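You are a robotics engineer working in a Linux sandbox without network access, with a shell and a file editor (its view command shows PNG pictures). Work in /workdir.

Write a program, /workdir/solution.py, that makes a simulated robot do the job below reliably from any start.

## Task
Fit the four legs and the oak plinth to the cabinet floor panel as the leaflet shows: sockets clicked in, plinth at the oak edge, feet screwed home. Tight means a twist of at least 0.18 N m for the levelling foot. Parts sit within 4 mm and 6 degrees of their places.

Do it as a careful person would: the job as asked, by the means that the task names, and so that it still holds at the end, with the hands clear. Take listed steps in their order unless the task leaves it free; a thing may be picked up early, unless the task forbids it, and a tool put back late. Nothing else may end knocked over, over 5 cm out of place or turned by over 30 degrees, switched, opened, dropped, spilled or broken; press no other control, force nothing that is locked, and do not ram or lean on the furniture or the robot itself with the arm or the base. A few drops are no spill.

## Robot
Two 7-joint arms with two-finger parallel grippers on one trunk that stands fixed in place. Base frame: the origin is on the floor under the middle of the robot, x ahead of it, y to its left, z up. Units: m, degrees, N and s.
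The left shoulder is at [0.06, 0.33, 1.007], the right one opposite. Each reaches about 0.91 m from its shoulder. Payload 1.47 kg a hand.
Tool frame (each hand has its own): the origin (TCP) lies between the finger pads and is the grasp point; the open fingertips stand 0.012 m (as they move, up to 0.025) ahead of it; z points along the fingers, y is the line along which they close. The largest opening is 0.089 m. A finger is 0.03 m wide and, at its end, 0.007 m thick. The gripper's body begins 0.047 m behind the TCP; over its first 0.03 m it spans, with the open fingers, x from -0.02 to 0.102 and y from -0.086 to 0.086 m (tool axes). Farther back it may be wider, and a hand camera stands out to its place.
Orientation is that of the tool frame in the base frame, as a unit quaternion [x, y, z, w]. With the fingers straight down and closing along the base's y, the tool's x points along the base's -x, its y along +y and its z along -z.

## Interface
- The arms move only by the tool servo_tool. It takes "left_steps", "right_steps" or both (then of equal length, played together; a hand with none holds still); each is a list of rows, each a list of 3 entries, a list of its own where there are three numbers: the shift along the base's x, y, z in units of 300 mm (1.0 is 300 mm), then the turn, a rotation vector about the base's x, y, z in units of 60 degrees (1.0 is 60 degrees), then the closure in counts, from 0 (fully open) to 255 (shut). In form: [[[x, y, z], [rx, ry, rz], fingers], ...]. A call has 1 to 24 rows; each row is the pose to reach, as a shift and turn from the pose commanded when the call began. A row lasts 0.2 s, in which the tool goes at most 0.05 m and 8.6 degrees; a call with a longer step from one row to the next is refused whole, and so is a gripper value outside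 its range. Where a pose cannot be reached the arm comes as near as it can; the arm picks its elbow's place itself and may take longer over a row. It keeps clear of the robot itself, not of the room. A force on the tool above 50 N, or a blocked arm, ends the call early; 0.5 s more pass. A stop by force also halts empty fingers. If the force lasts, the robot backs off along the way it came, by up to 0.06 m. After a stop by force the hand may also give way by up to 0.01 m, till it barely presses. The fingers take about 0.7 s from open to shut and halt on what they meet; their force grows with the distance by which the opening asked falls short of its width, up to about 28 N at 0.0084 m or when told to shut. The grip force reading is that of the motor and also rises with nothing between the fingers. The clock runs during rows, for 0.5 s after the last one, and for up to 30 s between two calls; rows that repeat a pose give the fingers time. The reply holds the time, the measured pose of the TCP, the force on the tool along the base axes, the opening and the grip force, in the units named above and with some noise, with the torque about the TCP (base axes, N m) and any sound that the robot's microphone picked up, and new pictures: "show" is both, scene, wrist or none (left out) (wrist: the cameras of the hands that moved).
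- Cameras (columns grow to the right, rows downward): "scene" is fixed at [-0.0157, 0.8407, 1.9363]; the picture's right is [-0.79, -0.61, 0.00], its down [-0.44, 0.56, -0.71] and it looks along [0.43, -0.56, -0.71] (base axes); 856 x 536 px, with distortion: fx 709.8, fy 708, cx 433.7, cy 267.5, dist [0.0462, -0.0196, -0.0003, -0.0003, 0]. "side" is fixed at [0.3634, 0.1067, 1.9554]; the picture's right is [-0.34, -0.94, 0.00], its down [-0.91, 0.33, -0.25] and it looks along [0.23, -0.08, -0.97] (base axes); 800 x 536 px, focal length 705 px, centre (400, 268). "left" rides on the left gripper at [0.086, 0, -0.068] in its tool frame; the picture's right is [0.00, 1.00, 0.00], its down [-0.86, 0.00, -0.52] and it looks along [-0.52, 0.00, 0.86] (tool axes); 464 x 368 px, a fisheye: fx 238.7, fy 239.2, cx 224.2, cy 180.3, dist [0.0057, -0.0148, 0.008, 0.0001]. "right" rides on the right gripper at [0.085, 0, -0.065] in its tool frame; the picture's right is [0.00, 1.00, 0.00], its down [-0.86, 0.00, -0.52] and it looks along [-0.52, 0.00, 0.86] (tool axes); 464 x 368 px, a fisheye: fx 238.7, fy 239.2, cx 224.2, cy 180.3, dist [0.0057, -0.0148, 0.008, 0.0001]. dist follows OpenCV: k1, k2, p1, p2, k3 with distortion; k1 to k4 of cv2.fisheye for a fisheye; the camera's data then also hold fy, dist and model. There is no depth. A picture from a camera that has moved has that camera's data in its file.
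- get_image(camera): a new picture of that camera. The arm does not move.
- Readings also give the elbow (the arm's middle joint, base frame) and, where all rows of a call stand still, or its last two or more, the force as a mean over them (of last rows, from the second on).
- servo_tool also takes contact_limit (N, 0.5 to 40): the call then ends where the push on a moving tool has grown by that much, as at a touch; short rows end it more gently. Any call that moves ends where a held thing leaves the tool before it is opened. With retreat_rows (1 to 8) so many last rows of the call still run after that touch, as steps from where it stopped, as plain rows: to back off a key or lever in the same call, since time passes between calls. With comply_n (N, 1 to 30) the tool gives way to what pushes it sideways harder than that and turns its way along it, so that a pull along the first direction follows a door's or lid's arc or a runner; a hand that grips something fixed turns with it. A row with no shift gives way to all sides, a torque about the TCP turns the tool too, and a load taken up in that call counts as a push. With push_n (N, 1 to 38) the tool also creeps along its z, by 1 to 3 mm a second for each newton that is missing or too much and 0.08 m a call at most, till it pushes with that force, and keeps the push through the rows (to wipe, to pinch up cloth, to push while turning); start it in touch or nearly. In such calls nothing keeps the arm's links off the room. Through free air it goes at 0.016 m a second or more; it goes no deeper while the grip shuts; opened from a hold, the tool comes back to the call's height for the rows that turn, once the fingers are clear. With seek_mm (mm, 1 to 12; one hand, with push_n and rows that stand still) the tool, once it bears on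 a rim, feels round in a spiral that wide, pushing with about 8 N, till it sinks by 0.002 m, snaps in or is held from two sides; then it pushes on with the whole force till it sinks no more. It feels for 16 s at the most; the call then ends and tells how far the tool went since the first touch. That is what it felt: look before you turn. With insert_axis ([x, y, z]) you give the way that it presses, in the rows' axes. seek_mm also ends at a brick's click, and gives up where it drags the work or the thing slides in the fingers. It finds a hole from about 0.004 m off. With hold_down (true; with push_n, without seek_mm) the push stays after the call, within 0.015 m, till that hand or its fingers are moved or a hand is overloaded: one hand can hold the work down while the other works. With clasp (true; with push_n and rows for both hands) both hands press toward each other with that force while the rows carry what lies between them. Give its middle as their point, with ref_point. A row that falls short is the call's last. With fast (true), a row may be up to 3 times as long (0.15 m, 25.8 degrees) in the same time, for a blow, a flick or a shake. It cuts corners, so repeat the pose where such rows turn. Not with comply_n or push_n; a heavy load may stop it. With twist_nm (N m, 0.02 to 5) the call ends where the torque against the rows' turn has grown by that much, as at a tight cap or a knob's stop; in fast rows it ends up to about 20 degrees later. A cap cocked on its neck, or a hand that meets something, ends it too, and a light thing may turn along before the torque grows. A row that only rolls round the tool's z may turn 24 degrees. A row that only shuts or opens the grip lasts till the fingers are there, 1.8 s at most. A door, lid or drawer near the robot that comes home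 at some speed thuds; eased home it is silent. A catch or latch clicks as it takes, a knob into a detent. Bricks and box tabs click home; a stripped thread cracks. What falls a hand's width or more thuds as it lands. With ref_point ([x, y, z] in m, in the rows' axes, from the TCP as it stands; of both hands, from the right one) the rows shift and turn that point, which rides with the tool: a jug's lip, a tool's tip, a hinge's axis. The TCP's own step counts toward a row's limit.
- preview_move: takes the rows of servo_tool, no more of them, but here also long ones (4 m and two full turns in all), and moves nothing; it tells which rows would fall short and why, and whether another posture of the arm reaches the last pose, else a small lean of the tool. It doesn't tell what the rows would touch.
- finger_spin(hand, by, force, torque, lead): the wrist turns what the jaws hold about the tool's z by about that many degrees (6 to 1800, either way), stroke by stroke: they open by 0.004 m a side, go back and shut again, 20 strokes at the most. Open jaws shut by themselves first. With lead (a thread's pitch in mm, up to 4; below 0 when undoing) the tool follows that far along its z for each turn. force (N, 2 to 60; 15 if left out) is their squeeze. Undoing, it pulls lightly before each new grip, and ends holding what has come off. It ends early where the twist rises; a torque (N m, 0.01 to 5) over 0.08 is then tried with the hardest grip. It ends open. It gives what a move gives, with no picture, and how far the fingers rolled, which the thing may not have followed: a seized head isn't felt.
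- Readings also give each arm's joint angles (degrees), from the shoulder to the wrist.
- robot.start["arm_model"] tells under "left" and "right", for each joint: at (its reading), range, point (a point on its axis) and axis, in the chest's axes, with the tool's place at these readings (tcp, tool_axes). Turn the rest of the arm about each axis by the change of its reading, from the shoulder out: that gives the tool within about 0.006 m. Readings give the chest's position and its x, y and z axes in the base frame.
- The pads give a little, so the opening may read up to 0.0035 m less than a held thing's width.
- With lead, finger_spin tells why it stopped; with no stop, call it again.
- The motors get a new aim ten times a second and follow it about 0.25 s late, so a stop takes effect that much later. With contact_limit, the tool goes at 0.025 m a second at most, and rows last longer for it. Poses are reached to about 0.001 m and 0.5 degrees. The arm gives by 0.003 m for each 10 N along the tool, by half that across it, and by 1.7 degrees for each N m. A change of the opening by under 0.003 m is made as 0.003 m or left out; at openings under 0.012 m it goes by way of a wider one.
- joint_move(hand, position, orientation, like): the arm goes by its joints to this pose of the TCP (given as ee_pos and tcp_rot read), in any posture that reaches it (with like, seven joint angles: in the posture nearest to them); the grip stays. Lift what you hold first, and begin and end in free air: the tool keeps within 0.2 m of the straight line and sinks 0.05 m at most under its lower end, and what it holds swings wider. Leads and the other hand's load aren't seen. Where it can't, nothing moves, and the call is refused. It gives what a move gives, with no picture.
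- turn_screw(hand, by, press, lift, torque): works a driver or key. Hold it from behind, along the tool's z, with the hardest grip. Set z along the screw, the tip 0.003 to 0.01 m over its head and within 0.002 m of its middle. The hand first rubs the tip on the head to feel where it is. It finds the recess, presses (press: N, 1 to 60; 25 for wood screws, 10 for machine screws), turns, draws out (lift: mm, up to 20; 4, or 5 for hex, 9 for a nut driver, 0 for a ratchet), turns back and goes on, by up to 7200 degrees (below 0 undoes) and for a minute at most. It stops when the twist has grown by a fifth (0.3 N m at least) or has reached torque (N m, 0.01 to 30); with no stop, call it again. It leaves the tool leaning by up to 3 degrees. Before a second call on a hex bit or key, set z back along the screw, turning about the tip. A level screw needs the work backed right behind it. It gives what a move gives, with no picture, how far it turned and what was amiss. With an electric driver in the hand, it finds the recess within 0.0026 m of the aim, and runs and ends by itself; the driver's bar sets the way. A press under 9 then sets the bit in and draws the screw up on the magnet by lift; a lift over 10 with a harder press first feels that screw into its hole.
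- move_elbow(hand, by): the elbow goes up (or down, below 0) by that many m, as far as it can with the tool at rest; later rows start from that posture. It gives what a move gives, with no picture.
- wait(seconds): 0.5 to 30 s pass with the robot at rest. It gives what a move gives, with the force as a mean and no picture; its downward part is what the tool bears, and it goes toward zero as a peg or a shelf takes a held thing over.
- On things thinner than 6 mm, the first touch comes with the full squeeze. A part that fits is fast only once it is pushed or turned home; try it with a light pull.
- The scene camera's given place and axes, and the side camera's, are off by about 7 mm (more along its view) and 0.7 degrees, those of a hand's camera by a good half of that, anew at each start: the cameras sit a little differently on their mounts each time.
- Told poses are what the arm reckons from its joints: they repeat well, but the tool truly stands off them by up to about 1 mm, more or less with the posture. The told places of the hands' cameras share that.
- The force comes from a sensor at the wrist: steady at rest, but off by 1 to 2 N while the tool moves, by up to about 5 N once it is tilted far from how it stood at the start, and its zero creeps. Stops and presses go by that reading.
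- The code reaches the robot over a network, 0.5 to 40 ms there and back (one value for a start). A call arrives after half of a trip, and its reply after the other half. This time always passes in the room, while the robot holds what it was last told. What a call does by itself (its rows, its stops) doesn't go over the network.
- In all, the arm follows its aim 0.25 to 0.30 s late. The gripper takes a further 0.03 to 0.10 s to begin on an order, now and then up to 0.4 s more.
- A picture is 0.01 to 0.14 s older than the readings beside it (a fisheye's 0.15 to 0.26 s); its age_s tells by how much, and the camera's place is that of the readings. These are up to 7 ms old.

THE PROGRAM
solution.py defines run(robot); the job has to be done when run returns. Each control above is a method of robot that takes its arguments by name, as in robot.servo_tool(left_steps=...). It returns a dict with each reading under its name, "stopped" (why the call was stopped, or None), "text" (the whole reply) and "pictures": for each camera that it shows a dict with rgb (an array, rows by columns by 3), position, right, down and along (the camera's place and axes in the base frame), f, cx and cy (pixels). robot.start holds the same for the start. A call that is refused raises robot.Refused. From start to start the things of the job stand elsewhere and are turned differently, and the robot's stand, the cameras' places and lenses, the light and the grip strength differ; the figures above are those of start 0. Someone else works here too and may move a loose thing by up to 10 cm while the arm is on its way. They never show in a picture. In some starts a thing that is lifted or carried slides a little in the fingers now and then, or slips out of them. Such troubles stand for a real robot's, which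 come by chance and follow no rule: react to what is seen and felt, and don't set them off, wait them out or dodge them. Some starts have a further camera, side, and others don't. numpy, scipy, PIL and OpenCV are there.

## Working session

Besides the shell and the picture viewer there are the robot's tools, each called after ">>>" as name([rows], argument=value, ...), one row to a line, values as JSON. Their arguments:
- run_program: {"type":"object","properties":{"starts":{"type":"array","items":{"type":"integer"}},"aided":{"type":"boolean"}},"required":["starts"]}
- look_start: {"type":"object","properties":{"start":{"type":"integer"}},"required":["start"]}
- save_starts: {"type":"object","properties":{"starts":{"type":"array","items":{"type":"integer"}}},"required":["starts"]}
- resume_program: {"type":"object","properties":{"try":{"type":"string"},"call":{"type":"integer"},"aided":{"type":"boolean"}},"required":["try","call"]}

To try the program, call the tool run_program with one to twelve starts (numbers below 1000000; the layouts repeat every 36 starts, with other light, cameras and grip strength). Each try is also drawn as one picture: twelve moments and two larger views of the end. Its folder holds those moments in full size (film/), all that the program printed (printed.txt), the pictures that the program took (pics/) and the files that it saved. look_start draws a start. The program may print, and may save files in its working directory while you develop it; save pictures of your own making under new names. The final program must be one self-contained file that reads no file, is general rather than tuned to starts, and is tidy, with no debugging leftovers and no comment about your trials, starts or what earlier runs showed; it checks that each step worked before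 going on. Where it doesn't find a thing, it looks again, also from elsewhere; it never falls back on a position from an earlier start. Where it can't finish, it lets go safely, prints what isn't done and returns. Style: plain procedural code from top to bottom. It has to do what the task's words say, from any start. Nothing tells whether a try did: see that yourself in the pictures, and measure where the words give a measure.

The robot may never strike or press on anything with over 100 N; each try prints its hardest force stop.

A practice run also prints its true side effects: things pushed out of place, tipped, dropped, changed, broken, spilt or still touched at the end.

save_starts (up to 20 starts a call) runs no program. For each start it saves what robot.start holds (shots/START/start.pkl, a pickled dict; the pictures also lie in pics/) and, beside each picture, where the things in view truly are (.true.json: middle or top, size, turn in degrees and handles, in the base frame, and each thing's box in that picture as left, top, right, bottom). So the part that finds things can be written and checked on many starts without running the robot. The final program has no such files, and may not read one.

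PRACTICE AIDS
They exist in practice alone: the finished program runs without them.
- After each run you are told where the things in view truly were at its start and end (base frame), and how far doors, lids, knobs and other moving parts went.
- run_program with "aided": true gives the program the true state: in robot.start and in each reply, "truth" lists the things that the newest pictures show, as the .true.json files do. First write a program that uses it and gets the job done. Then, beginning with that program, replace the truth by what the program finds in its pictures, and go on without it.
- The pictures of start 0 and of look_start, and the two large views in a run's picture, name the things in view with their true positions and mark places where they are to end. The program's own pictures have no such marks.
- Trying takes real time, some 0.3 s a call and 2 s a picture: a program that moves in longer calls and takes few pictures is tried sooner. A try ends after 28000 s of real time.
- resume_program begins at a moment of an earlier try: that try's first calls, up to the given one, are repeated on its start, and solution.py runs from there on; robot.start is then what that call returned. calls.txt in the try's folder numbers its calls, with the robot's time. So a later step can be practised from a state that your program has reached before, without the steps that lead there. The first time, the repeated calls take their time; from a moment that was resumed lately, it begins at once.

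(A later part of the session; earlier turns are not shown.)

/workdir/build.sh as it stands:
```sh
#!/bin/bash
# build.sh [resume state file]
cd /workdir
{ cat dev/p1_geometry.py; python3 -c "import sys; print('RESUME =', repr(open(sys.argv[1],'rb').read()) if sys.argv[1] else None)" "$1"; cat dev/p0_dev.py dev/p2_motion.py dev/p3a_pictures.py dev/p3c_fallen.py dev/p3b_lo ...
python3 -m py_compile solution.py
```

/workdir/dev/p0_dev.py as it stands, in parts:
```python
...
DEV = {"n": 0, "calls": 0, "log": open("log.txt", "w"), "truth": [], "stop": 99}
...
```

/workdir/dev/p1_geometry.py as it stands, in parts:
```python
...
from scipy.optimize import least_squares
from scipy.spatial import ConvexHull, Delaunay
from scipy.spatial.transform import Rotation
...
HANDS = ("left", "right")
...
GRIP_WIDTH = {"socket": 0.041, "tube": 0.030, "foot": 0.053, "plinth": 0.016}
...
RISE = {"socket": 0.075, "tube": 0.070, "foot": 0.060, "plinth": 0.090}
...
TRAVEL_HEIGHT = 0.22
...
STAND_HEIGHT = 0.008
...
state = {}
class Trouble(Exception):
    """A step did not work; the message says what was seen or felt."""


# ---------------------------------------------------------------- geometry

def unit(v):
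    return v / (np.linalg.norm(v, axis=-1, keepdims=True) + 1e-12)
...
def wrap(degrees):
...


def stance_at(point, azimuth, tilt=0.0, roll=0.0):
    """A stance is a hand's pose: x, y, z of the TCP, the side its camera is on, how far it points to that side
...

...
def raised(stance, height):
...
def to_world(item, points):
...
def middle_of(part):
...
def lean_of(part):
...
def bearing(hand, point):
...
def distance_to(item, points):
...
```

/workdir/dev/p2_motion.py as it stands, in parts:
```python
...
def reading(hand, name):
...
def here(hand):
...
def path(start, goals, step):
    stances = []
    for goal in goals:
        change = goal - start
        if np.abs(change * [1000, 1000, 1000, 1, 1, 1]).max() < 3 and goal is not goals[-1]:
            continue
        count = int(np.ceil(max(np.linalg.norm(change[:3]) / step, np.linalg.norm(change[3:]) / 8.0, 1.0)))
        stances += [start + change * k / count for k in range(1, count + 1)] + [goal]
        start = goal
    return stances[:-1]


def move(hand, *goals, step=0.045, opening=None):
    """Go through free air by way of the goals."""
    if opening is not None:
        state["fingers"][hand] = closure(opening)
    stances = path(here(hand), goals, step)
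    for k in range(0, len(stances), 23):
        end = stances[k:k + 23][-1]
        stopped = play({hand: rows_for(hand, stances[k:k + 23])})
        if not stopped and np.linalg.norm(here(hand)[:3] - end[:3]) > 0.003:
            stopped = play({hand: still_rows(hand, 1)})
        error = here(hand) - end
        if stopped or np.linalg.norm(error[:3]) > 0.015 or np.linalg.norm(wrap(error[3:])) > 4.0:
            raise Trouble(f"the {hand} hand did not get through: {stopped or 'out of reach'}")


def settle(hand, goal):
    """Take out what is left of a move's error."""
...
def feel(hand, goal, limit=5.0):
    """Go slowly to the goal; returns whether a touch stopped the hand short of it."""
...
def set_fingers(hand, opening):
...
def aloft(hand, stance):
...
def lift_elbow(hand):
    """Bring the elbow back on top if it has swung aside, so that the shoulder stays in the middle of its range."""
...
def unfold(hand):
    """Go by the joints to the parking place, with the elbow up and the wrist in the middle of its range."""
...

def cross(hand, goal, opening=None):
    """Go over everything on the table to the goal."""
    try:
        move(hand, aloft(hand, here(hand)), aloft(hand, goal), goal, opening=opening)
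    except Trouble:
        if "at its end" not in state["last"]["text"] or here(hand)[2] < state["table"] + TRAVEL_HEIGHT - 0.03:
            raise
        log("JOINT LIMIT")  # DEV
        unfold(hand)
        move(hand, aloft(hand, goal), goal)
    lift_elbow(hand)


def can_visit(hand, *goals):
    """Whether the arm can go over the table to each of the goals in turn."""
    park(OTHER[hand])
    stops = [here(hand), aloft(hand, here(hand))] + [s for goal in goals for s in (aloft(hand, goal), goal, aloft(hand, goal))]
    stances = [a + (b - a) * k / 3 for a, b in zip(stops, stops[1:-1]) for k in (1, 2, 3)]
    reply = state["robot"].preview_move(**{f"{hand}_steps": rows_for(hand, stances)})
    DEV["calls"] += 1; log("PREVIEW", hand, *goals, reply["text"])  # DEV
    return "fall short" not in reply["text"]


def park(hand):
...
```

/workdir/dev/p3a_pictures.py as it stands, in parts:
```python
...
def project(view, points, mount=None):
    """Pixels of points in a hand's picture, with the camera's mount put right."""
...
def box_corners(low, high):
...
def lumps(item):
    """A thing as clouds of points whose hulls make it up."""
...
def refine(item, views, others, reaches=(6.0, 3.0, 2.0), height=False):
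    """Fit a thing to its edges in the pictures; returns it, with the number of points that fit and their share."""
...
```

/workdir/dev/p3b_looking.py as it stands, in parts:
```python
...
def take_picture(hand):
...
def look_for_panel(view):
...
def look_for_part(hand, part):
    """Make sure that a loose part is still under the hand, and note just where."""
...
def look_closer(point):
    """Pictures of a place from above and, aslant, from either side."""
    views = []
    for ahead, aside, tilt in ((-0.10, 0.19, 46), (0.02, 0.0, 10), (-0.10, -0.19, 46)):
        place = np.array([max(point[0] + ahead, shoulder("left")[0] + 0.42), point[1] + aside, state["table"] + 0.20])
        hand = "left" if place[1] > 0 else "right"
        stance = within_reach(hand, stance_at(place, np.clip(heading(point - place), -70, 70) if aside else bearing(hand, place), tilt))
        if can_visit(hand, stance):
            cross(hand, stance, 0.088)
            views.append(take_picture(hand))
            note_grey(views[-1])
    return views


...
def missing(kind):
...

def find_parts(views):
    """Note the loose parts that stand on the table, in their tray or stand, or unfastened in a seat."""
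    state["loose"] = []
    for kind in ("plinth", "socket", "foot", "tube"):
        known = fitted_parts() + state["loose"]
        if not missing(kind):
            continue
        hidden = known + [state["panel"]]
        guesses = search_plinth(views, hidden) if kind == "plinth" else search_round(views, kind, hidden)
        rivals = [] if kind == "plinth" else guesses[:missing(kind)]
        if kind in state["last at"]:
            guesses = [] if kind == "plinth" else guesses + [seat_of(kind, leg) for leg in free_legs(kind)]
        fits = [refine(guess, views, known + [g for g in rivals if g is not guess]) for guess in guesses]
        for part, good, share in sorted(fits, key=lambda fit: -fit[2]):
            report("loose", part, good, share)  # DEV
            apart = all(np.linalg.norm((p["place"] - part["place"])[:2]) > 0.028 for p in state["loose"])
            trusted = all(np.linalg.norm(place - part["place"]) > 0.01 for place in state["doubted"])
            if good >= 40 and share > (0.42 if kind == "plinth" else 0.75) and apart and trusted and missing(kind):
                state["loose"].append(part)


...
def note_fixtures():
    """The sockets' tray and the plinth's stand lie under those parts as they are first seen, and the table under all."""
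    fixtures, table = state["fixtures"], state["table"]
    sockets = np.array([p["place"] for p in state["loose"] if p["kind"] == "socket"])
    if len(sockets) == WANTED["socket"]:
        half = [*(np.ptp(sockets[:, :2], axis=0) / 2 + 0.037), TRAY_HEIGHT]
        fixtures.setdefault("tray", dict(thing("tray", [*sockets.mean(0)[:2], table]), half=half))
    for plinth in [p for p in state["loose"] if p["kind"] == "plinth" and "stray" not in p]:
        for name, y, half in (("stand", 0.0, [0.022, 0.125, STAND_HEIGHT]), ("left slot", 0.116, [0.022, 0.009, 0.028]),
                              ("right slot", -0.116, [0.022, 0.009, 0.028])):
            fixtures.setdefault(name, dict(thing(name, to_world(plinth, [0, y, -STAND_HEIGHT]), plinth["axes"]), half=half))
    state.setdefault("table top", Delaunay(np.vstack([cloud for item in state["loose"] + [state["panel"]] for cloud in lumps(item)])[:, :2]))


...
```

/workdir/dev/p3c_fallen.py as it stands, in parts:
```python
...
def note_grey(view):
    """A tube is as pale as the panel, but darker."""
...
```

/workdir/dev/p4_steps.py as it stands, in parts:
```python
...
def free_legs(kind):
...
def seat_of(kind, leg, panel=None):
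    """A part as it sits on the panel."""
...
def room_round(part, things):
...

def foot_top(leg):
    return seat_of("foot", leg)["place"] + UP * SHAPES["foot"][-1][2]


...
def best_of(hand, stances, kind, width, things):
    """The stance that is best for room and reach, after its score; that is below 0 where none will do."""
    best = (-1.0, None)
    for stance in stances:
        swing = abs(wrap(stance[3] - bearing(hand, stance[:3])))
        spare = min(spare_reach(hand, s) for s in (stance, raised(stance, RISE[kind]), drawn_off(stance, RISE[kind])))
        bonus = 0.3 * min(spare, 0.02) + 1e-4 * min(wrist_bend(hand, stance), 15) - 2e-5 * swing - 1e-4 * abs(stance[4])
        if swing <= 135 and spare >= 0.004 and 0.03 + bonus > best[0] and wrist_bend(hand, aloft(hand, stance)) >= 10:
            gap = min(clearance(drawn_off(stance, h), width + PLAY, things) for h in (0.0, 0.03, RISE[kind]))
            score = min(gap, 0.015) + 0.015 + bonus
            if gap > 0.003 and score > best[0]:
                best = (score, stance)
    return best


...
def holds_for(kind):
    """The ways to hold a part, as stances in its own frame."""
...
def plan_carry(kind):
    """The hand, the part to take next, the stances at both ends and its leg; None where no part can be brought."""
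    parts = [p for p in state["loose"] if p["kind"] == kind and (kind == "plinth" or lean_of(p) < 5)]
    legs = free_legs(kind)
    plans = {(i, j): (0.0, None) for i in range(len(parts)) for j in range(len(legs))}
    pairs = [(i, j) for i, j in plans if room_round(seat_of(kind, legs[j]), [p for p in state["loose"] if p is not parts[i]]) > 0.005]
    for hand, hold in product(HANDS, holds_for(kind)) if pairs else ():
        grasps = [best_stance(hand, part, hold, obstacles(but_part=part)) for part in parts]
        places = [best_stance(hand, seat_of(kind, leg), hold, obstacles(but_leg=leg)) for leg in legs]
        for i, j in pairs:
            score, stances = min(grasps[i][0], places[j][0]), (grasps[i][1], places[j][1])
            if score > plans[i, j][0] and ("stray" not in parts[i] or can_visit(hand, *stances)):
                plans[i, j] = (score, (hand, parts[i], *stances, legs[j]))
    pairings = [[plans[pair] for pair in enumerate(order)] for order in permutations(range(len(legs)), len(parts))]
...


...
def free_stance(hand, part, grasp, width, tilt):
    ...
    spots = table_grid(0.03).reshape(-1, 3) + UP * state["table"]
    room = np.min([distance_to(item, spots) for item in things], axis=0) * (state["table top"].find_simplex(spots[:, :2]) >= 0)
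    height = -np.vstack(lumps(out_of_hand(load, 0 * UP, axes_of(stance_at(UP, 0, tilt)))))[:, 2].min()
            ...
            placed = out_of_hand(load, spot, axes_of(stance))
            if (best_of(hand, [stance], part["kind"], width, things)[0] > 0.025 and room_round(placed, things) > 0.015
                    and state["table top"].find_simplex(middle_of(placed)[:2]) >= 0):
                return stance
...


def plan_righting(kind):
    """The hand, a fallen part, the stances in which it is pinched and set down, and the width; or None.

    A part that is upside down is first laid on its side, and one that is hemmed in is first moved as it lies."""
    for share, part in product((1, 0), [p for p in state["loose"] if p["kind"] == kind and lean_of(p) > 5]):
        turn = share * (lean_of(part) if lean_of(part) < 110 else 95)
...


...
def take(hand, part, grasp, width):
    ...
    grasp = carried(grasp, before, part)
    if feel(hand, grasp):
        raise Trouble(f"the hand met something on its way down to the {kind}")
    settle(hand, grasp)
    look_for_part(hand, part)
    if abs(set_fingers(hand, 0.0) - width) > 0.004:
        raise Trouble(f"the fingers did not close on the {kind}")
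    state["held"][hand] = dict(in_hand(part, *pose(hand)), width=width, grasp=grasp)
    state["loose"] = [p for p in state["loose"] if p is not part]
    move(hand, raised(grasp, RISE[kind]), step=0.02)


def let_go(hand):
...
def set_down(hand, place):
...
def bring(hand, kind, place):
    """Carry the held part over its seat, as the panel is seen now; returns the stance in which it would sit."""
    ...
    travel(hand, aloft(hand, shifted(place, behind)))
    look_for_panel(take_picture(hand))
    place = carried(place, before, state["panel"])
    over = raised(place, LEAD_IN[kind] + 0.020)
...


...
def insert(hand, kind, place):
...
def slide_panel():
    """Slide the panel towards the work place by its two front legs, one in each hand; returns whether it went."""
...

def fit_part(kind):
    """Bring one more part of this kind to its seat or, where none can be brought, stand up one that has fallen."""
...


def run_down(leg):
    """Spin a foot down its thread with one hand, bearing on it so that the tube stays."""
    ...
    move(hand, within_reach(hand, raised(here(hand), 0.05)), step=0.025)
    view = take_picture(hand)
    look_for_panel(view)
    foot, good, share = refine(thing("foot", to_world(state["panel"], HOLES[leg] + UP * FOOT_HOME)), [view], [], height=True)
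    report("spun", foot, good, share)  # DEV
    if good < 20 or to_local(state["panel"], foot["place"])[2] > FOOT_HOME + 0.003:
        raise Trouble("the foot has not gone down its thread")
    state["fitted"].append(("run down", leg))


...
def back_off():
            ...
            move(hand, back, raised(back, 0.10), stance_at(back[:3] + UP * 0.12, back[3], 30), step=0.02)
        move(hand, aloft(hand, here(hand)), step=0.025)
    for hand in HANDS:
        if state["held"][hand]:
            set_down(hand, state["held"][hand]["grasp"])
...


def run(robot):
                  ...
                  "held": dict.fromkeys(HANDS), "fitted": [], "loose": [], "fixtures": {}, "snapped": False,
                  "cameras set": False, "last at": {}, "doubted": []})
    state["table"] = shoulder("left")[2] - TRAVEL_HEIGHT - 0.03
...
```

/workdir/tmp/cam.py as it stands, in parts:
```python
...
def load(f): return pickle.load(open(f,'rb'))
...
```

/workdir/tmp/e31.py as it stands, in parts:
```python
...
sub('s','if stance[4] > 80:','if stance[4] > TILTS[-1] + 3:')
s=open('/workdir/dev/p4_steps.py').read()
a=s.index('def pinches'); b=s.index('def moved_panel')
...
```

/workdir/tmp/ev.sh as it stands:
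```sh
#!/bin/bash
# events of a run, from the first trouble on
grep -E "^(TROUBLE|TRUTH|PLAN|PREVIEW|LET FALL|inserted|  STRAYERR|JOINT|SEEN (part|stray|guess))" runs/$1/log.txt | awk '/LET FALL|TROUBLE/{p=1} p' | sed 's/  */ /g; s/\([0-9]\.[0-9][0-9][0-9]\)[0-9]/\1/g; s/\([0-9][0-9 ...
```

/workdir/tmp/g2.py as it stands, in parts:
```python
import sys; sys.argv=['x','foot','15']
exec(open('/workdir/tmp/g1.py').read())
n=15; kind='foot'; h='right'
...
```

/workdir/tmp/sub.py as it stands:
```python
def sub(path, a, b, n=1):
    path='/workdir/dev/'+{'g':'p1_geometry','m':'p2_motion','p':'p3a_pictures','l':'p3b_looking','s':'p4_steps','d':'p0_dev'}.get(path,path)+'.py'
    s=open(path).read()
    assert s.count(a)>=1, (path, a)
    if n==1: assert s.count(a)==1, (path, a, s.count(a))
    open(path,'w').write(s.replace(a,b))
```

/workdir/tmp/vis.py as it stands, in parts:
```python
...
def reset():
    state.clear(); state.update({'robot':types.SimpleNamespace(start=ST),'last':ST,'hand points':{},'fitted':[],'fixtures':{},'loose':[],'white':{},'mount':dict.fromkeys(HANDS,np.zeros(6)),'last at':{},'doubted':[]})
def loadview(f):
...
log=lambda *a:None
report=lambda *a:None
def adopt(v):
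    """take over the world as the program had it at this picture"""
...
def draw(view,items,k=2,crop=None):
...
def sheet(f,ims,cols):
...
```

```bash
cd /workdir && tmp/ev.sh 024_start125 | grep -v -E "PREVIEW|guess|SEEN part" | cut -c1-190 | head -44; echo; tmp/ev.sh 024_start124 | grep -v -E "PREVIEW|guess|SEEN part|SEEN stray" | cut -c1-190 | head -34
```

```text
LET FALL plinth [ 0.653 -0.303 0.959 -30 -0.140 0.080]
TROUBLE the plinth slipped out of the right hand
TRUTH [('plinth', [0.649, -0.369, 0.778], 86), ('foot', [0.562, -0.194, 0.763], 67), ('foot', [0.663, -0.242, 0.757], 180)]
SEEN stray plinth [ 0.655 -0.332 0.747] 83 0 0.81
 STRAYERR stray [ 0.3 -0.1 0.6] lean 85/86
SEEN stray foot [ 0.663 -0.241 0.773] -27 0 0.89
 STRAYERR stray [ 0.9 0.3 -0.7] lean 179/180
SEEN stray foot [ 0.578 -0.198 0.754] -7.8 0 0.79
 STRAYERR stray [ 0.8 -1.8 -1.4] lean 67/67
PLAN righting plinth right [ 0.554 -0.357 0.791 -99 -30. 0. ] [ 0.57 -0.35 0.785 -90 55 0. ] 0.041
TRUTH [('plinth', [0.665, -0.364, 0.78], 0), ('foot', [0.562, -0.194, 0.763], 67), ('foot', [0.663, -0.242, 0.757], 180)]
SEEN stray plinth [ 0.664 -0.387 0.739] 89 0 0.80
 STRAYERR stray [-0.7 3.3 0.4] lean 2/0
SEEN stray foot [ 0.663 -0.240 0.773] 130 0 0.89
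 STRAYERR stray [ 0.9 0.6 -0.7] lean 178/180
SEEN stray foot [ 0.578 -0.198 0.754] -7.1 0 0.80
 STRAYERR stray [ 0.7 -2.1 -1.9] lean 67/67
PLAN plinth 0 right [ 0.664 -0.389 0.789 -0.504 -0.002 1.920] [ 0.530 -0.014 0.808 -90 0. -0. ]
inserted plinth off [ 0.000 0.000 0.000 -0.053 0.081 -0.080] False
PLAN foot 0 right [ 0.735 -0.289 0.771 3.417 0. 0. ] [ 0.571 0.082 0.882 38 0. 0. ]
LET FALL foot [ 0.653 -0.105 0.959 21 -0.042 -0.225]
TROUBLE the foot slipped out of the right hand
TRUTH [('plinth', [0.555, -0.012, 0.798], 0), ('foot', [0.562, -0.194, 0.763], 67), ('foot', [0.665, -0.247, 0.757], 180), ('foot', [0.617, -0.22, 0.763], 166)]
SEEN stray foot [ 0.665 -0.247 0.773] 3.3 0 0.87
 STRAYERR stray [ 1.3 -0.3 -0.9] lean 178/180
PLAN foot 1 right [ 0.621 -0.216 0.771 -38 0. 0. ] [ 0.570 -0.109 0.882 23 0. 0. ]
TROUBLE the foot is not seen where it was
TRUTH [('plinth', [0.555, -0.012, 0.798], 0), ('foot', [0.562, -0.194, 0.763], 67), ('foot', [0.665, -0.247, 0.757], 180), ('foot', [0.617, -0.22, 0.763], 166)]
SEEN stray foot [ 0.666 -0.247 0.773] -50 0 0.85
 STRAYERR stray [ 1.7 -0.4 -0.3] lean 178/180
SEEN stray foot [ 0.619 -0.223 0.776] -138 0 0.82
 STRAYERR stray [ 3. -3.1 -3.7] lean 179/166
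PLAN foot 2 right [ 0.893 -0.202 0.771 8.725 46. 0. ] [ 0.696 0.079 0.882 -7.242 46. 0. ]
LET FALL foot [ 0.794 -0.112 0.960 3.959 46 -0.068]
TROUBLE the foot slipped out of the right hand
TRUTH [('plinth', [0.555, -0.012, 0.798], 0), ('foot', [0.562, -0.194, 0.763], 67), ('foot', [0.665, -0.247, 0.757], 180), ('foot', [0.617, -0.22, 0.763], 166), ('foot', 
SEEN stray foot [ 0.666 -0.247 0.773] -3.0 0 0.85
 STRAYERR stray [ 0.9 -0.2 -0.9] lean 178/180
SEEN stray foot [ 0.620 -0.221 0.776] 107 0 0.82
 STRAYERR stray [ 3.6 -2.2 -3.5] lean 178/166
PLAN foot 1 right [ 0.560 -0.194 0.771 105 25. 0. ] [ 0.571 -0.109 0.882 23 25. 0. ]
TROUBLE the foot is not seen where it was
TRUTH [('plinth', [0.555, -0.012, 0.798], 0), ('foot', [0.562, -0.194, 0.763], 67), ('foot', [0.665, -0.247, 0.757], 180), ('foot', [0.617, -0.22, 0.763], 166), ('foot', 
SEEN stray foot [ 0.619 -0.220 0.777 ] -70 0 0.83

TROUBLE the tube slipped out of the right hand
TRUTH [('plinth', [0.715, -0.419, 0.788], 0)]
 STRAYERR stray [-1.2 0.2 -1.2] lean 0/0
PLAN tube 1 right [ 0.636 -0.136 0.819 78 0. 0. ] [ 0.649 -0.192 0.826 -46 0. 0. ]
inserted tube off [-0.000 0. -0.001 0.037 -0.210 -0.091] False
PLAN tube 3 right [ 0.591 0.189 0.802 64 15. 0. ] [ 0.773 -0.179 0.826 11 15. 0. ]
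inserted tube off [-0.000 -0.000 0.000 0.216 -0.089 0.029] False
PLAN tube 2 right [ 0.559 0.252 0.802 49 25. 0. ] [ 0.752 0.009 0.826 26 25. 0. ]
inserted tube off [-0.000 -0.000 -0.000 -0.106 0.133 -0.004] False
PLAN plinth 0 right [ 0.713 -0.445 0.798 -0.017 0. -0. ] [ 0.529 -0.018 0.808 -89 0. -0. ]
LET FALL plinth [ 0.714 -0.446 0.960 0.114 0.114 0.114]
TROUBLE the plinth slipped out of the right hand
TRUTH [('plinth', [0.718, -0.419, 0.788], 0)]
 STRAYERR stray [ 0.4 3.1 -0.4] lean 1/0
PLAN plinth 0 right [ 0.718 -0.443 0.798 -0.239 0.359 -0.795] [ 0.529 -0.017 0.808 -89 0. -0. ]
inserted plinth off [ 0.000 -0.000 -0.000 -0.123 0.161 -0.162] False
PLAN foot 0 right [ 0.758 -0.324 0.771 0.418 0. 0. ] [ 0.570 0.076 0.882 38 0. 0. ]
LET FALL foot [ 0.672 -0.164 0.961 15 -0.097 0.129]
TROUBLE the foot slipped out of the right hand
TRUTH [('plinth', [0.556, -0.017, 0.798], 0), ('foot', [0.614, -0.102, 0.781], 69)]
 STRAYERR stray [-2.2 -1. 1.2] lean 67/69
PLAN foot 1 right [ 0.664 -0.307 0.771 2.114 0. 0. ] [ 0.570 -0.112 0.882 23 0. 0. ]
inserted foot off [ 0.000 0.000 0.000 0.102 -0.112 0.023 ] False
PLAN foot 3 right [ 0.587 -0.316 0.771 1.421 0. 0. ] [ 0.695 -0.111 0.882 18 0. 0. ]
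LET FALL foot [ 0.696 -0.112 0.962 18 0.057 -0.357]
TROUBLE the foot slipped out of the right hand
TRUTH [('plinth', [0.556, -0.017, 0.798], 0), ('foot', [0.614, -0.102, 0.781], 69)]
 STRAYERR stray [-2.6 -0.5 0.7] lean 70/69
 STRAYERR stray [-0.6 1.5 1.7] lean 0/0
PLAN foot 0 right [ 0.839 -0.306 0.771 1.711 25. 0. ] [ 0.569 0.078 0.882 38 25. 0. ]
inserted foot off [-0.000 0.000 0.000 0.179 0.167 0.198] False
PLAN foot 3 right [ 0.672 -0.157 0.790 35 0. 0. ] [ 0.694 -0.112 0.882 18 0. 0. ]
inserted foot off [ 0.000 0.000 0.001 0.402 0.319 -0.170] False
TROUBLE no foot can be brought to its place
```

```bash
cd /workdir && grep -m1 -B4 "met something" runs/024_start127/log.txt | cut -c1-330; tmp/ev.sh 024_start125 | tail -3; cat runs/024_*/log.txt runs/022_*/log.txt | grep -E "^  #.* q " | awk '{h=$3; n=NF; q=$(n-6); if (q<mn[h]) mn[h]=q; if (q>mx[h]) mx[h]=q} END{for (h in mn) print h, mn[h], mx[h]}'; for d in runs/022_* runs/024_*; do grep -E "^  #.* q " $d/log.txt | awk -v d=$d '{h=$3; q=$(NF-6); if (q<mn[h]) mn[h]=q; if (q>mx[h]) mx[h]=q} END{printf "%s L %d %d R %d %d; ", substr(d,15), mn["L"],mx["L"],mn["R"],mx["R"]}'; done; ls runs/024_start127 | grep v_ | tail -30 | tr '\n' ' '
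```

```text
  #683 t=1356.6 R n=23 [0.5414 -0.4435 0.8714 -138.2 -20.0 -0.3] F [-0.7, -0.5, -0.6] Tz 0.03 w 0.0733 g 0.0   ['stops so far: 1'] q 42 15 -63 127 46 46 86
  #684 t=1357.3 R n=1 [0.5417 -0.4425 0.8258 -138.3 -20.1 -0.3] F [-0.9, -0.2, 0.0] Tz 0.03 w 0.0733 g 0.1   ['stops so far: 1'] q 36 22 -56 128 57 44 78
  #685 t=1358.0 R n=1 [0.5417 -0.4417 0.8019 -138.3 -20.0 0.2] F [-1.0, -0.2, -0.2] Tz 0.03 w 0.0733 g 0.0   ['stops so far: 1'] q 33 25 -52 128 62 42 74
  #686 t=1359.8 R n=4 [0.5424 -0.4411 0.7834 -138.3 -20.0 0.3] F [-2.1, 0.4, 0.8] Tz 0.03 w 0.0733 g 0.2 cont=5.0 STOP row 4 (right hand): touch ['stops so far: 1'] q 31 28 -49 127 66 41 71
TROUBLE the hand met something on its way down to the foot
 STRAYERR stray [ 1.4 2.9 -2.2] lean 67/67
PREVIEW right [ 0.660 -0.242 0.787 140. -25. 0. ] [ 0.57 -0.32 0.771 67 70. 0. ] every row is in reach
PLAN righting foot right [ 0.660 -0.242 0.787 140. -25. 0. ] [ 0.57 -0.32 0.771 67 70. 0. ] 0.035
R -176 136
L -42 136
100 L -11 66 R -10 92; 104 L -33 70 R -10 73; 107 L -32 70 R -10 74; 110 L -12 93 R -8 71; 111 L -14 73 R -7 79; 112 L -11 72 R -9 91; 114 L -11 68 R -10 88; 115 L -39 69 R -13 73; 117 L -12 70 R -9 74; 118 L -13 70 R -11 77; 120 L -9 75 R -6 88; 54 L -11 62 R -12 95; 121 L -12 88 R -9 73; 122 L -42 74 R -118 88; 123 L -14 68 R -176 72; 124 L -26 71 R -150 73; 125 L -24 73 R -175 75; 126 L -15 62 R -84 69; 127 L -14 136 R -133 136; 128 L -12 75 R -5 75; v_152_l_survey.pkl v_153_l_survey.pkl v_154_r_survey.pkl v_155_r_survey.pkl v_156_l_look_closer.pkl v_157_r_look_closer.pkl v_158_r_look_closer.pkl v_159_r_look_closer.pkl v_160_r_look_closer.pkl v_161_r_look_closer.pkl v_162_l_survey.pkl v_163_l_survey.pkl v_164_r_survey.pkl v_165_r_survey.pkl v_166_l_look_closer.pkl v_167_r_look_closer.pkl v_168_r_look_closer.pkl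 v_169_r_look_closer.pkl v_170_r_look_closer.pkl v_171_r_look_closer.pkl v_172_l_survey.pkl v_173_l_survey.pkl v_174_r_survey.pkl v_175_r_survey.pkl v_176_l_look_closer.pkl v_177_r_look_closer.pkl v_178_r_look_closer.pkl v_179_r_look_closer.pkl v_180_r_look_closer.pkl v_181_r_look_closer.pkl 
```

```bash
cd /workdir && cat > tmp/show.py <<'EOF'
exec(open('/workdir/tmp/vis.py').read())
fs=sys.argv[2:]; ims=[]
for f in fs:
    v=loadview(f); adopt(v)
    ims.append(draw(v,[p for p in state['loose'] if 'stray' in p],k=1))
sheet(sys.argv[1],ims,3)
EOF
python3 tmp/show.py s.png runs/024_start127/v_17[6-9]* runs/024_start127/v_18[01]*
```

```text
(no output)
```

View /workdir/tmp/s.png

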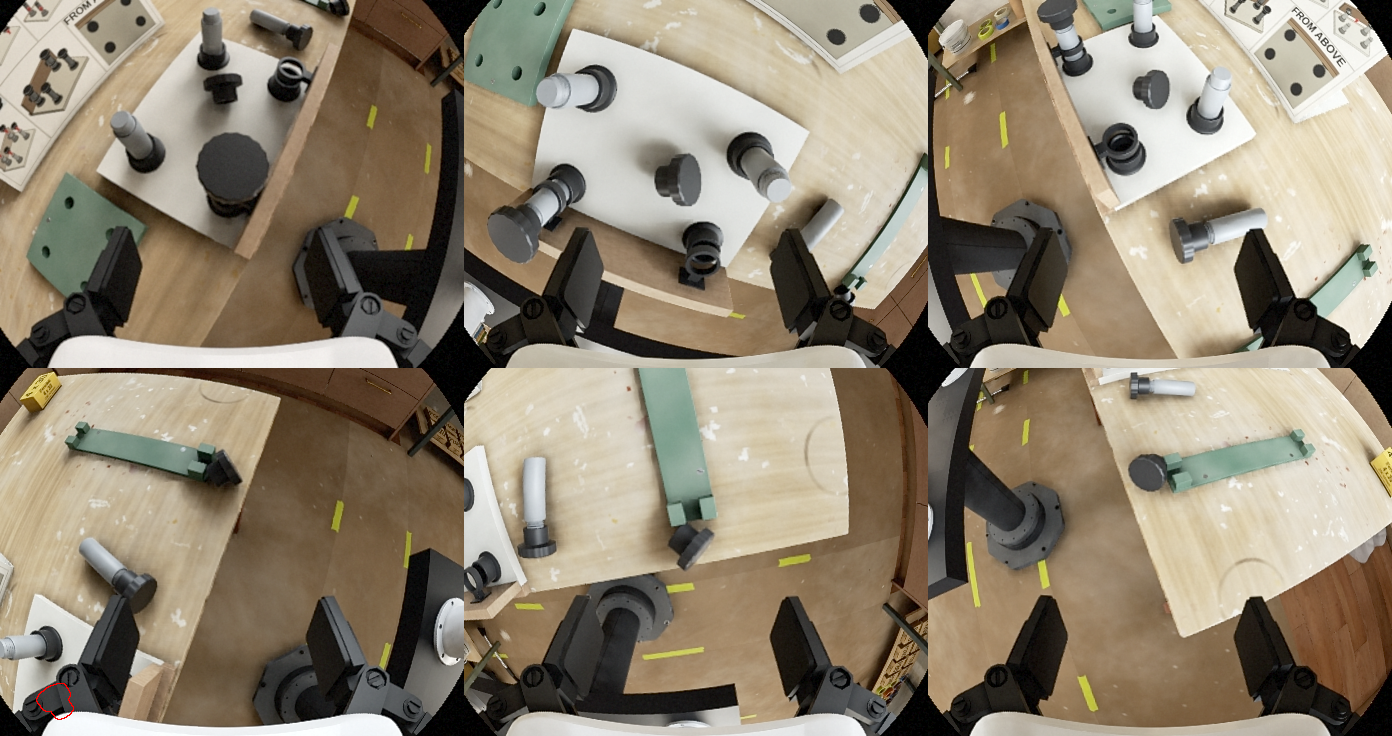

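```bash
cd /workdir && cat > tmp/show2.py <<'EOF'
exec(open('/workdir/tmp/vis.py').read())
st=pickle.load(open(sorted(glob.glob('runs/024_start127/state_0_*'))[0],'rb')); ims=[]
for f in ('179','180','181'):
    v=loadview(glob.glob('runs/024_start127/v_%s*'%f)[0]); adopt(v)
    im=draw(v,[],k=3)
    for it in st['fixtures'].values():
        h=np.array(it['half']); c=to_world(it,box_corners(h*[-1,-1,0],h)); u=(project(v,c)+.5)*3-.5
        for i in range(8):
            for b in (1,2,4):
                if i&b==0: cv2.line(im,tuple(u[i].round().astype(int).tolist()),tuple(u[i|b].round().astype(int).tolist()),(255,0,0),1)
    ims.append(cv2.getRectSubPix(im,(520,520),tuple(map(float,project(v,np.array([0.68,-0.447,0.75]))*3))))
print(st['fixtures']['stand'], st['fixtures']['tray'])
sheet('s.png',ims,3)
EOF
python3 tmp/show2.py
```

```text
{'kind': 'stand', 'place': array([ 0.7163, -0.4461,  0.74  ]), 'axes': array([[-0.0011, -1.    ,  0.    ],
       [ 1.    , -0.0011,  0.    ],
       [ 0.    ,  0.    ,  1.    ]]), 'half': [0.022, 0.125, 0.008]} {'kind': 'tray', 'place': array([0.7251, 0.2401, 0.74  ]), 'axes': array([[1., 0., 0.],
       [0., 1., 0.],
       [0., 0., 1.]]), 'half': [np.float64(0.08007432966117592), np.float64(0.08007753194579714), 0.018]}
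```

View /workdir/tmp/s.png

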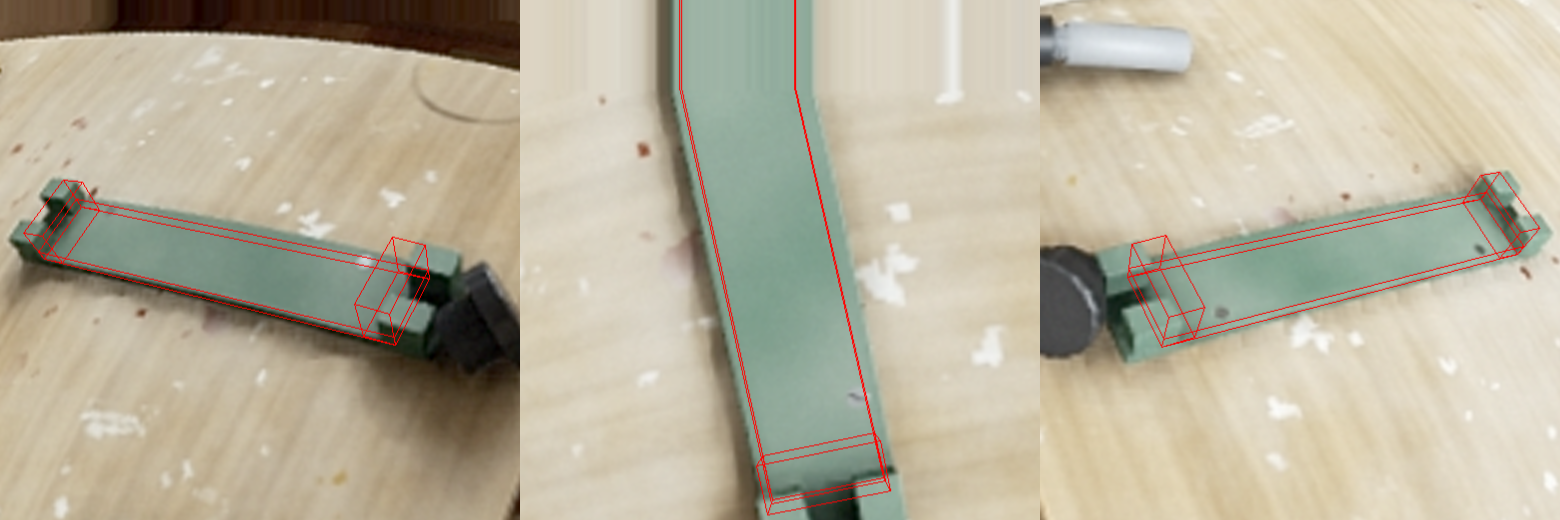

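```bash
cd /workdir && python3 - <<'EOF'
import sys; sys.path.insert(0,'/workdir/tmp')
from sub import sub
sub('l','''(("stand", 0.0, [0.022, 0.125, STAND_HEIGHT]), ("left slot", 0.116, [0.022, 0.009, 0.028]),
                              ("right slot", -0.116, [0.022, 0.009, 0.028])):''','''(("stand", 0.0, [0.025, 0.142, STAND_HEIGHT]), ("left slot", 0.132, [0.025, 0.010, 0.026]),
                              ("right slot", -0.132, [0.025, 0.010, 0.026])):''')
s=open('/workdir/tmp/show2.py').read()
s=s.replace("; ims=[]","; ims=[]; reset(); state.update(st); state['fixtures']={}; note_fixtures(); st['fixtures']=state['fixtures']")
s=s.replace("('179','180','181')","('179','180','181','176','177','172')").replace("np.array([0.68,-0.447,0.75])","np.array([0.66,-0.447,0.75] if f>'178' else [0.72,0.22,0.75])").replace("(520,520)","(480,400)")
open('/workdir/tmp/show2.py','w').write(s)
EOF
python3 tmp/show2.py >/dev/null
```

```text
(no output)
```

View /workdir/tmp/s.png

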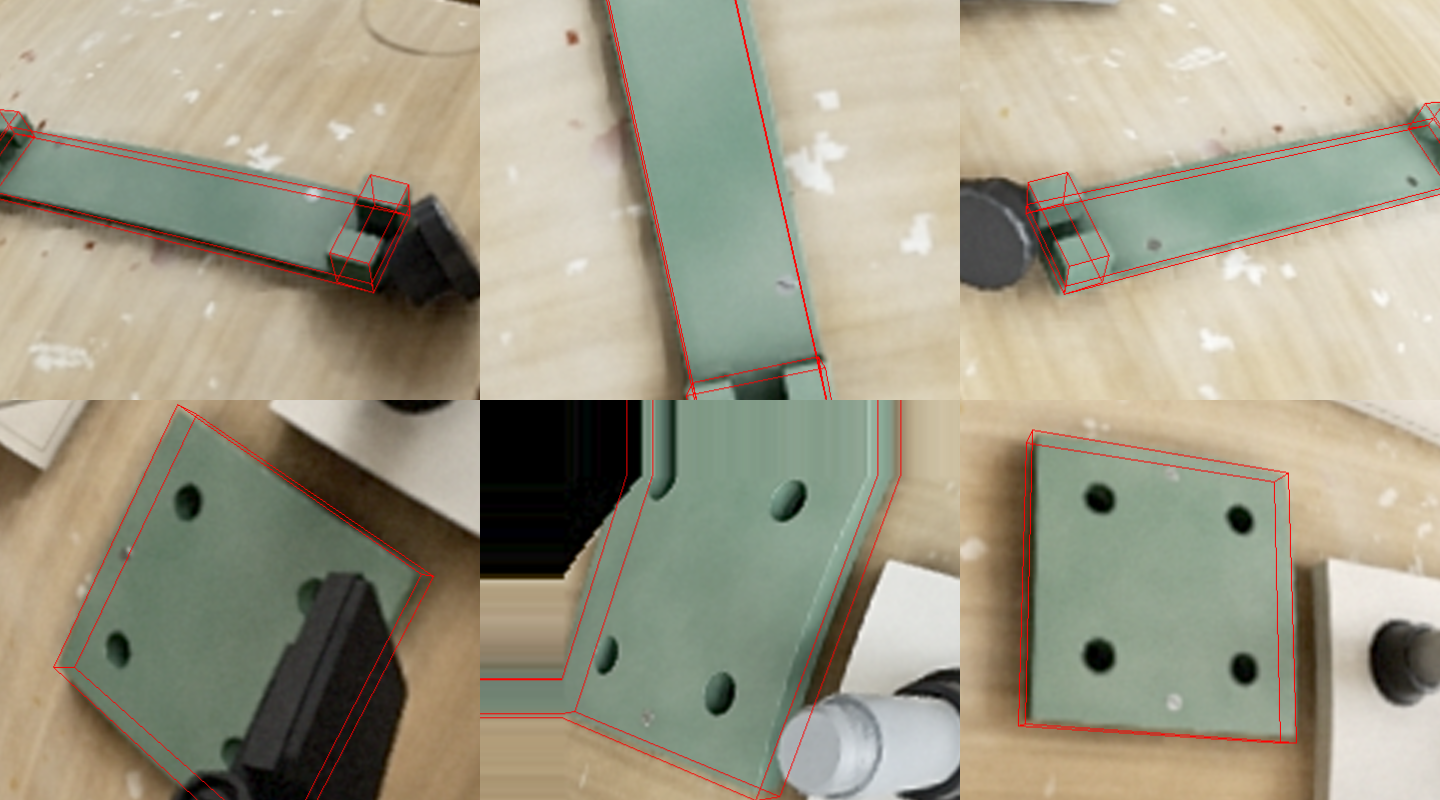

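```bash
cd /workdir && cat > tmp/e32.py <<'EOF'
import sys; sys.path.insert(0,'/workdir/tmp')
from sub import sub
sub('g','from scipy.spatial import ConvexHull, Delaunay','from scipy.spatial import ConvexHull')
sub('g','''    """A step did not work; the message says what was seen or felt."""
''','''    """A step did not work; the message says what was seen or felt."""


class OutOfReach(Trouble):
    """An arm could not follow its path, though nothing was in its way."""
''')
sub('m','np.linalg.norm(change[3:]) / 8.0, 1.0','np.abs(change[3:]).sum() / 8.2, 1.0')
sub('m','''        if stopped or np.linalg.norm(error[:3]) > 0.015 or np.linalg.norm(wrap(error[3:])) > 4.0:
            raise Trouble(f"the {hand} hand did not get through: {stopped or 'out of reach'}")
''','''        if stopped:
            raise Trouble(f"the {hand} hand was stopped: {stopped}")
        if np.linalg.norm(error[:3]) > 0.015 or np.linalg.norm(wrap(error[3:])) > 4.0:
            raise OutOfReach(f"the {hand} hand fell short of its way")
''')
s=open('/workdir/dev/p2_motion.py').read()
a=s.index('def cross('); b=s.index('def can_visit')
s=s[:a]+'''def cross(hand, goal, opening=None):
    """Go over everything on the table to the goal. An arm that has wound itself up on the way is unfolded."""
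    try:
        move(hand, aloft(hand, here(hand)), aloft(hand, goal), goal, opening=opening)
        lift_elbow(hand)
        if -60 < reading(hand, "joint angles")[0] < 110:
            return
        move(hand, aloft(hand, goal))
    except OutOfReach:
        if here(hand)[2] < state["table"] + TRAVEL_HEIGHT - 0.03:
            raise
    log("JOINT LIMIT")  # DEV
    unfold(hand)
    move(hand, aloft(hand, goal), goal)


'''+s[b:]
open('/workdir/dev/p2_motion.py','w').write(s)
sub('s','''        move(hand, aloft(hand, here(hand)), step=0.025)
    for hand in HANDS:
        if state["held"]''','''        if here(hand)[2] < state["table"] + TRAVEL_HEIGHT - 0.02:
            move(hand, aloft(hand, here(hand)), step=0.025)
    for hand in HANDS:
        if state["held"]''')
sub('l','''            note_grey(views[-1])
    return views''','''            note_grey(views[-1])
    park(hand)
    return views''')
sub('l','''guesses + [seat_of(kind, leg) for leg in free_legs(kind)]''','''guesses + [dict(seat_of(kind, leg), stray=True) for leg in free_legs(kind)]''')
sub('l','''            trusted = all(np.linalg.norm(place - part["place"]) > 0.01 for place in state["doubted"])
            if good >= 40 and share > (0.42 if kind == "plinth" else 0.75) and apart and trusted and missing(kind):''',
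'''            fallen = state["last at"] and "stray" not in part and not is_among(part["place"], state["first places"])
            least = 0.42 if kind == "plinth" else 0.92 if fallen else 0.75
            if good >= 40 and share > least and apart and missing(kind) and not is_among(part["place"], state["doubted"]):''')
sub('l','''def find_parts(views):
    """Note the loose parts that stand on the table, in their tray or stand, or unfastened in a seat."""''','''def is_among(place, places):
    return any(np.linalg.norm(place - other) < 0.008 for other in places)


def find_parts(views):
    """Note the loose parts that stand on the table, in their tray or stand, or unfastened in a seat.

    Once something has been dropped, a part in a new place has to fit well to pass for upright."""''')
sub('l','''    state.setdefault("table top", Delaunay(np.vstack([cloud for item in state["loose"] + [state["panel"]] for cloud in lumps(item)])[:, :2]))
''','''    state.setdefault("first places", [part["place"] for part in state["loose"]])
    clouds = [cloud for item in state["loose"] + [state["panel"]] for cloud in lumps(item)]
    state.setdefault("table edges", ConvexHull(np.vstack(clouds)[:, :2]).equations)
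''')
sub('s','''def foot_top(leg):''','''def inland(points):
    """How far points lie within that part of the table on which the things first stood."""
    return -(points[..., :2] @ state["table edges"][:, :2].T + state["table edges"][:, 2]).max(-1)


def is_seated(part, leg):
    return is_among(part["place"], [seat_of(part["kind"], leg)["place"]])


def foot_top(leg):''')
sub('s','''np.min([distance_to(item, spots) for item in things], axis=0) * (state["table top"].find_simplex(spots[:, :2]) >= 0)''','''np.min([distance_to(item, spots) for item in things] + [inland(spots)], axis=0)''')
sub('s','''            if (best_of(hand, [stance], part["kind"], width, things)[0] > 0.025 and room_round(placed, things) > 0.015
                    and state["table top"].find_simplex(middle_of(placed)[:2]) >= 0):''','''            if (inland(middle_of(placed)) > 0.03 and best_of(hand, [stance], part["kind"], width, things)[0] > 0.025
                    and room_round(placed, things) > 0.015):''')
sub('s','''        swing = abs(wrap(stance[3] - bearing(hand, stance[:3])))
''','''        if any(np.abs((stance - tried) * [1, 1, 1, 0.0005, 0.0005, 0.0005]).max() < 0.006 for tried in state["failed grasps"]):
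            continue
        swing = abs(wrap(stance[3] - bearing(hand, stance[:3])))
''')
sub('s','''    for hand, hold in product(HANDS, holds_for(kind)) if pairs else ():''','''    pairs = [(i, j) for i, j in pairs if is_seated(parts[i], legs[j])] or pairs
    for hand, hold in product(HANDS, holds_for(kind)) if pairs else ():''')
sub('s','''def plan_righting(kind):
    """The hand, a fallen part, the stances in which it is pinched and set down, and the width; or None.

    A part that is upside down is first laid on its side, and one that is hemmed in is first moved as it lies."""
    for share, part in product((1, 0), [p for p in state["loose"] if p["kind"] == kind and lean_of(p) > 5]):''','''def plan_righting(parts):
    """The hand, one of the fallen parts, the stances in which it is pinched and set down, and the width; or None.

    A part that is upside down is first laid on its side, and one that is hemmed in is first moved as it lies."""
    for share, part in product((1, 0), parts):''')
sub('s','''    if feel(hand, grasp):
        raise Trouble(f"the hand met something on its way down to the {kind}")
    settle(hand, grasp)
    look_for_part(hand, part)
    if abs(set_fingers(hand, 0.0) - width) > 0.004:
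        raise Trouble(f"the fingers did not close on the {kind}")
''','''    state["failed grasps"].append(grasp)
    if feel(hand, grasp):
        raise Trouble(f"the hand met something on its way down to the {kind}")
    settle(hand, grasp)
    look_for_part(hand, part)
    if abs(set_fingers(hand, 0.0) - width) > 0.004:
        raise Trouble(f"the fingers did not close on the {kind}")
    state["failed grasps"].pop()
''')
sub('s','''    move(hand, raised(grasp, RISE[kind]), step=0.02)
''','''

def lift(hand):
    part = state["held"][hand]
    move(hand, raised(part["grasp"], RISE[part["kind"]]), step=0.02)
''')
s=open('/workdir/dev/p4_steps.py').read()
a=s.index('def fit_part'); b=s.index('def run_down')
s=s[:a]+'''def stand_up(parts):
    """Bring one of some fallen parts nearer to standing free; returns whether there was a way to."""
    plan = plan_righting(parts)
    if plan:
        hand, part, grasp, place, width = plan
        log("PLAN righting", part["kind"], hand, grasp, place, width)  # DEV
        take(hand, part, grasp, width)
        lift(hand)
        set_down(hand, place)
    return bool(plan)


def fit_part(kind):
    """Bring one more part of this kind to its seat, or stand up one that has fallen: at once if it lies on the panel."""
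    parts = [part for part in state["loose"] if part["kind"] == kind]
    fallen = [part for part in parts if lean_of(part) > 5]
    if not parts:
        raise Trouble(f"no loose {kind} is to be seen")
    if kind == "plinth":
        slide_panel()
    elif stand_up([part for part in fallen if room_round(part, [state["panel"]]) < 0.003]):
        return
    plan = plan_carry(kind)
    if not plan and stand_up(fallen):
        return
    plan = plan or (slide_panel() and plan_carry(kind))
    if not plan:
        raise Trouble(f"no {kind} can be brought to its place")
    hand, part, grasp, place, leg = plan
    log("PLAN", kind, leg, hand, grasp, place)  # DEV
    take(hand, part, grasp, GRIP_WIDTH[kind])
    if not is_seated(part, leg):
        lift(hand)
        place = bring(hand, kind, place)
    insert(hand, kind, place)
    state["fitted"].append((kind, leg))
    let_go(hand)


'''+s[b:]
open('/workdir/dev/p4_steps.py','w').write(s)
sub('s','''    look_for_panel(take_picture(hand))
    start = stance_at(foot_top(leg), ahead + 120.0)''','''    view = take_picture(hand)
    look_for_panel(view)
    report("placed", *refine(seat_of("foot", leg), [view], []))  # DEV
    if refine(seat_of("foot", leg), [view], [])[2] < 0.4:
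        state["fitted"].remove(("foot", leg))
        raise Trouble("a foot is not on its tube any more")
    start = stance_at(foot_top(leg), ahead + 120.0)''')
sub('s','"last at": {}, "doubted": []})','"last at": {}, "doubted": [], "failed grasps": []})')
s=open('/workdir/tmp/vis.py').read().replace("'doubted':[]","'doubted':[],'failed grasps':[]"); open('/workdir/tmp/vis.py','w').write(s)
s=open('/workdir/tmp/g1.py').read().replace("plan_righting(kind)","plan_righting([it])"); open('/workdir/tmp/g1.py','w').write(s)
EOF
python3 tmp/e32.py && ./build.sh && (OMP_NUM_THREADS=1 python3 tmp/g1.py plinth,foot > tmp/g1a.txt 2>&1 & OMP_NUM_THREADS=1 python3 tmp/g1.py tube > tmp/g1b.txt 2>&1; wait); cat tmp/g1a.txt tmp/g1b.txt | grep -v "^[0-9]* plinth.*[0-9] CARRY" | sed 's/\[[-0-9 ]*\]>//g' | cut -c1-200
```

```text
0 plinth [0.577, -0.302, 0.778] 89 r [630 -350 785 64 55] w41 | CARRY right [734 -353 789 -25 -0 -0] loc [ 0. -0. 50.] 1s
14 foot [0.53, -0.328, 0.763] 67 r [630 -320 768 89 65] w53 | UP 0s
15 foot [0.774, -0.263, 0.763] 67 r [630 -320 779 1 5] w53 | r [630 -320 768 67 50] w53 | UP 2s
30 foot [0.595, 0.009, 0.781] 67 l [600 130 768 2 -33] w53 | UP 0s
31 foot [0.603, 0.123, 0.763] 67 l [600 130 768 -64 47] w53 | UP 0s
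37 foot [0.685, -0.327, 0.757] 180 r [630 -350 783 -2 10] w35 | r [630 -350 772 86 65] w35 | r [630 -350 767 -2 20] w53 | r [630 -350 768 86 57] w53 |  9s
38 plinth [0.631, -0.33, 0.779] 89 r [660 -260 785 95 64] w41 | CARRY right [750 -209 790 6 -0 -0] loc [ 0. -0. 50.] 2s
43 foot [0.743, -0.095, 0.775] 180 r [660 -320 772 89 65] w35 | r [660 -320 767 1 15] w53 | r [660 -320 768 67 61] w53 | UP 2s
50 foot [0.758, -0.335, 0.763] 67 r [630 -350 769 86 64] w53 | UP 0s
56 foot [0.691, -0.075, 0.775] 180 l [600 160 772 -83 65] w35 | l [600 130 767 -42 25] w53 | l [600 130 767 -20 15] w53 | l [600 130 767 -20 15] w53 |  8s
57 plinth [0.666, -0.392, 0.787] 71 r [630 -290 786 -40 49] w41 | CARRY right [722 -242 791 51 0 -0] loc [-0. -0. 50.] 1s
62 foot [0.807, -0.263, 0.757] 180 r [630 -350 790 -2 20] w35 | r [630 -350 772 86 65] w35 | r [630 -350 767 -2 20] w53 | r [630 -350 769 86 56] w53 |  6s
2 tube [0.606, 0.247, 0.763] 80 l [600 250 803 -74 66] w30 | UP 0s
3 tube [0.671, 0.297, 0.773] 90 l [600 250 789 -74 69] w30 | UP 1s
10 tube [0.659, 0.022, 0.773] 90 NONE room 0.011  7s
17 tube [0.7, 0.412, 0.755] 90 l [600 220 787 -78 78] w30 | UP 0s
24 tube [0.572, 0.194, 0.755] 90 l [600 220 768 -78 5] w30 | l [600 220 768 -78 5] w30 | l [600 220 768 -78 5] w30 | l [600 220 768 -78 5] w30 |  14s
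29 tube [0.558, 0.157, 0.755] 90 r [600 -380 823 -71 -29] w30 | UP 1s
35 tube [0.603, 0.163, 0.755] 90 NONE room 0.024  3s
36 tube [0.704, 0.144, 0.755] 90 NONE room 0.072  2s
42 tube [0.55, 0.158, 0.755] 90 l [600 280 767 -71 0] w30 | l [600 280 795 -93 60] w30 | UP 2s
47 tube [0.572, 0.337, 0.755] 90 l [600 -230 794 -90 60] w30 | UP 0s
48 tube [0.675, 0.088, 0.755] 90 NONE room 0.034  2s
53 tube [0.595, -0.084, 0.773] 90 r [600 -350 793 -68 62] w30 | UP 1s
54 tube [0.54, 0.058, 0.755] 90 r [660 -350 812 -90 60] w30 | UP 0s
55 tube [0.634, 0.153, 0.755] 90 l [600 130 778 -20 20] w30 | l [600 130 772 -86 64] w30 | UP 2s
60 tube [0.685, 0.217, 0.773] 90 l [600 130 789 46 74] w30 | UP 0s
61 tube [0.643, 0.111, 0.755] 90 l [600 130 776 -42 10] w30 | l [600 130 788 -86 79] w30 | UP 2s
```

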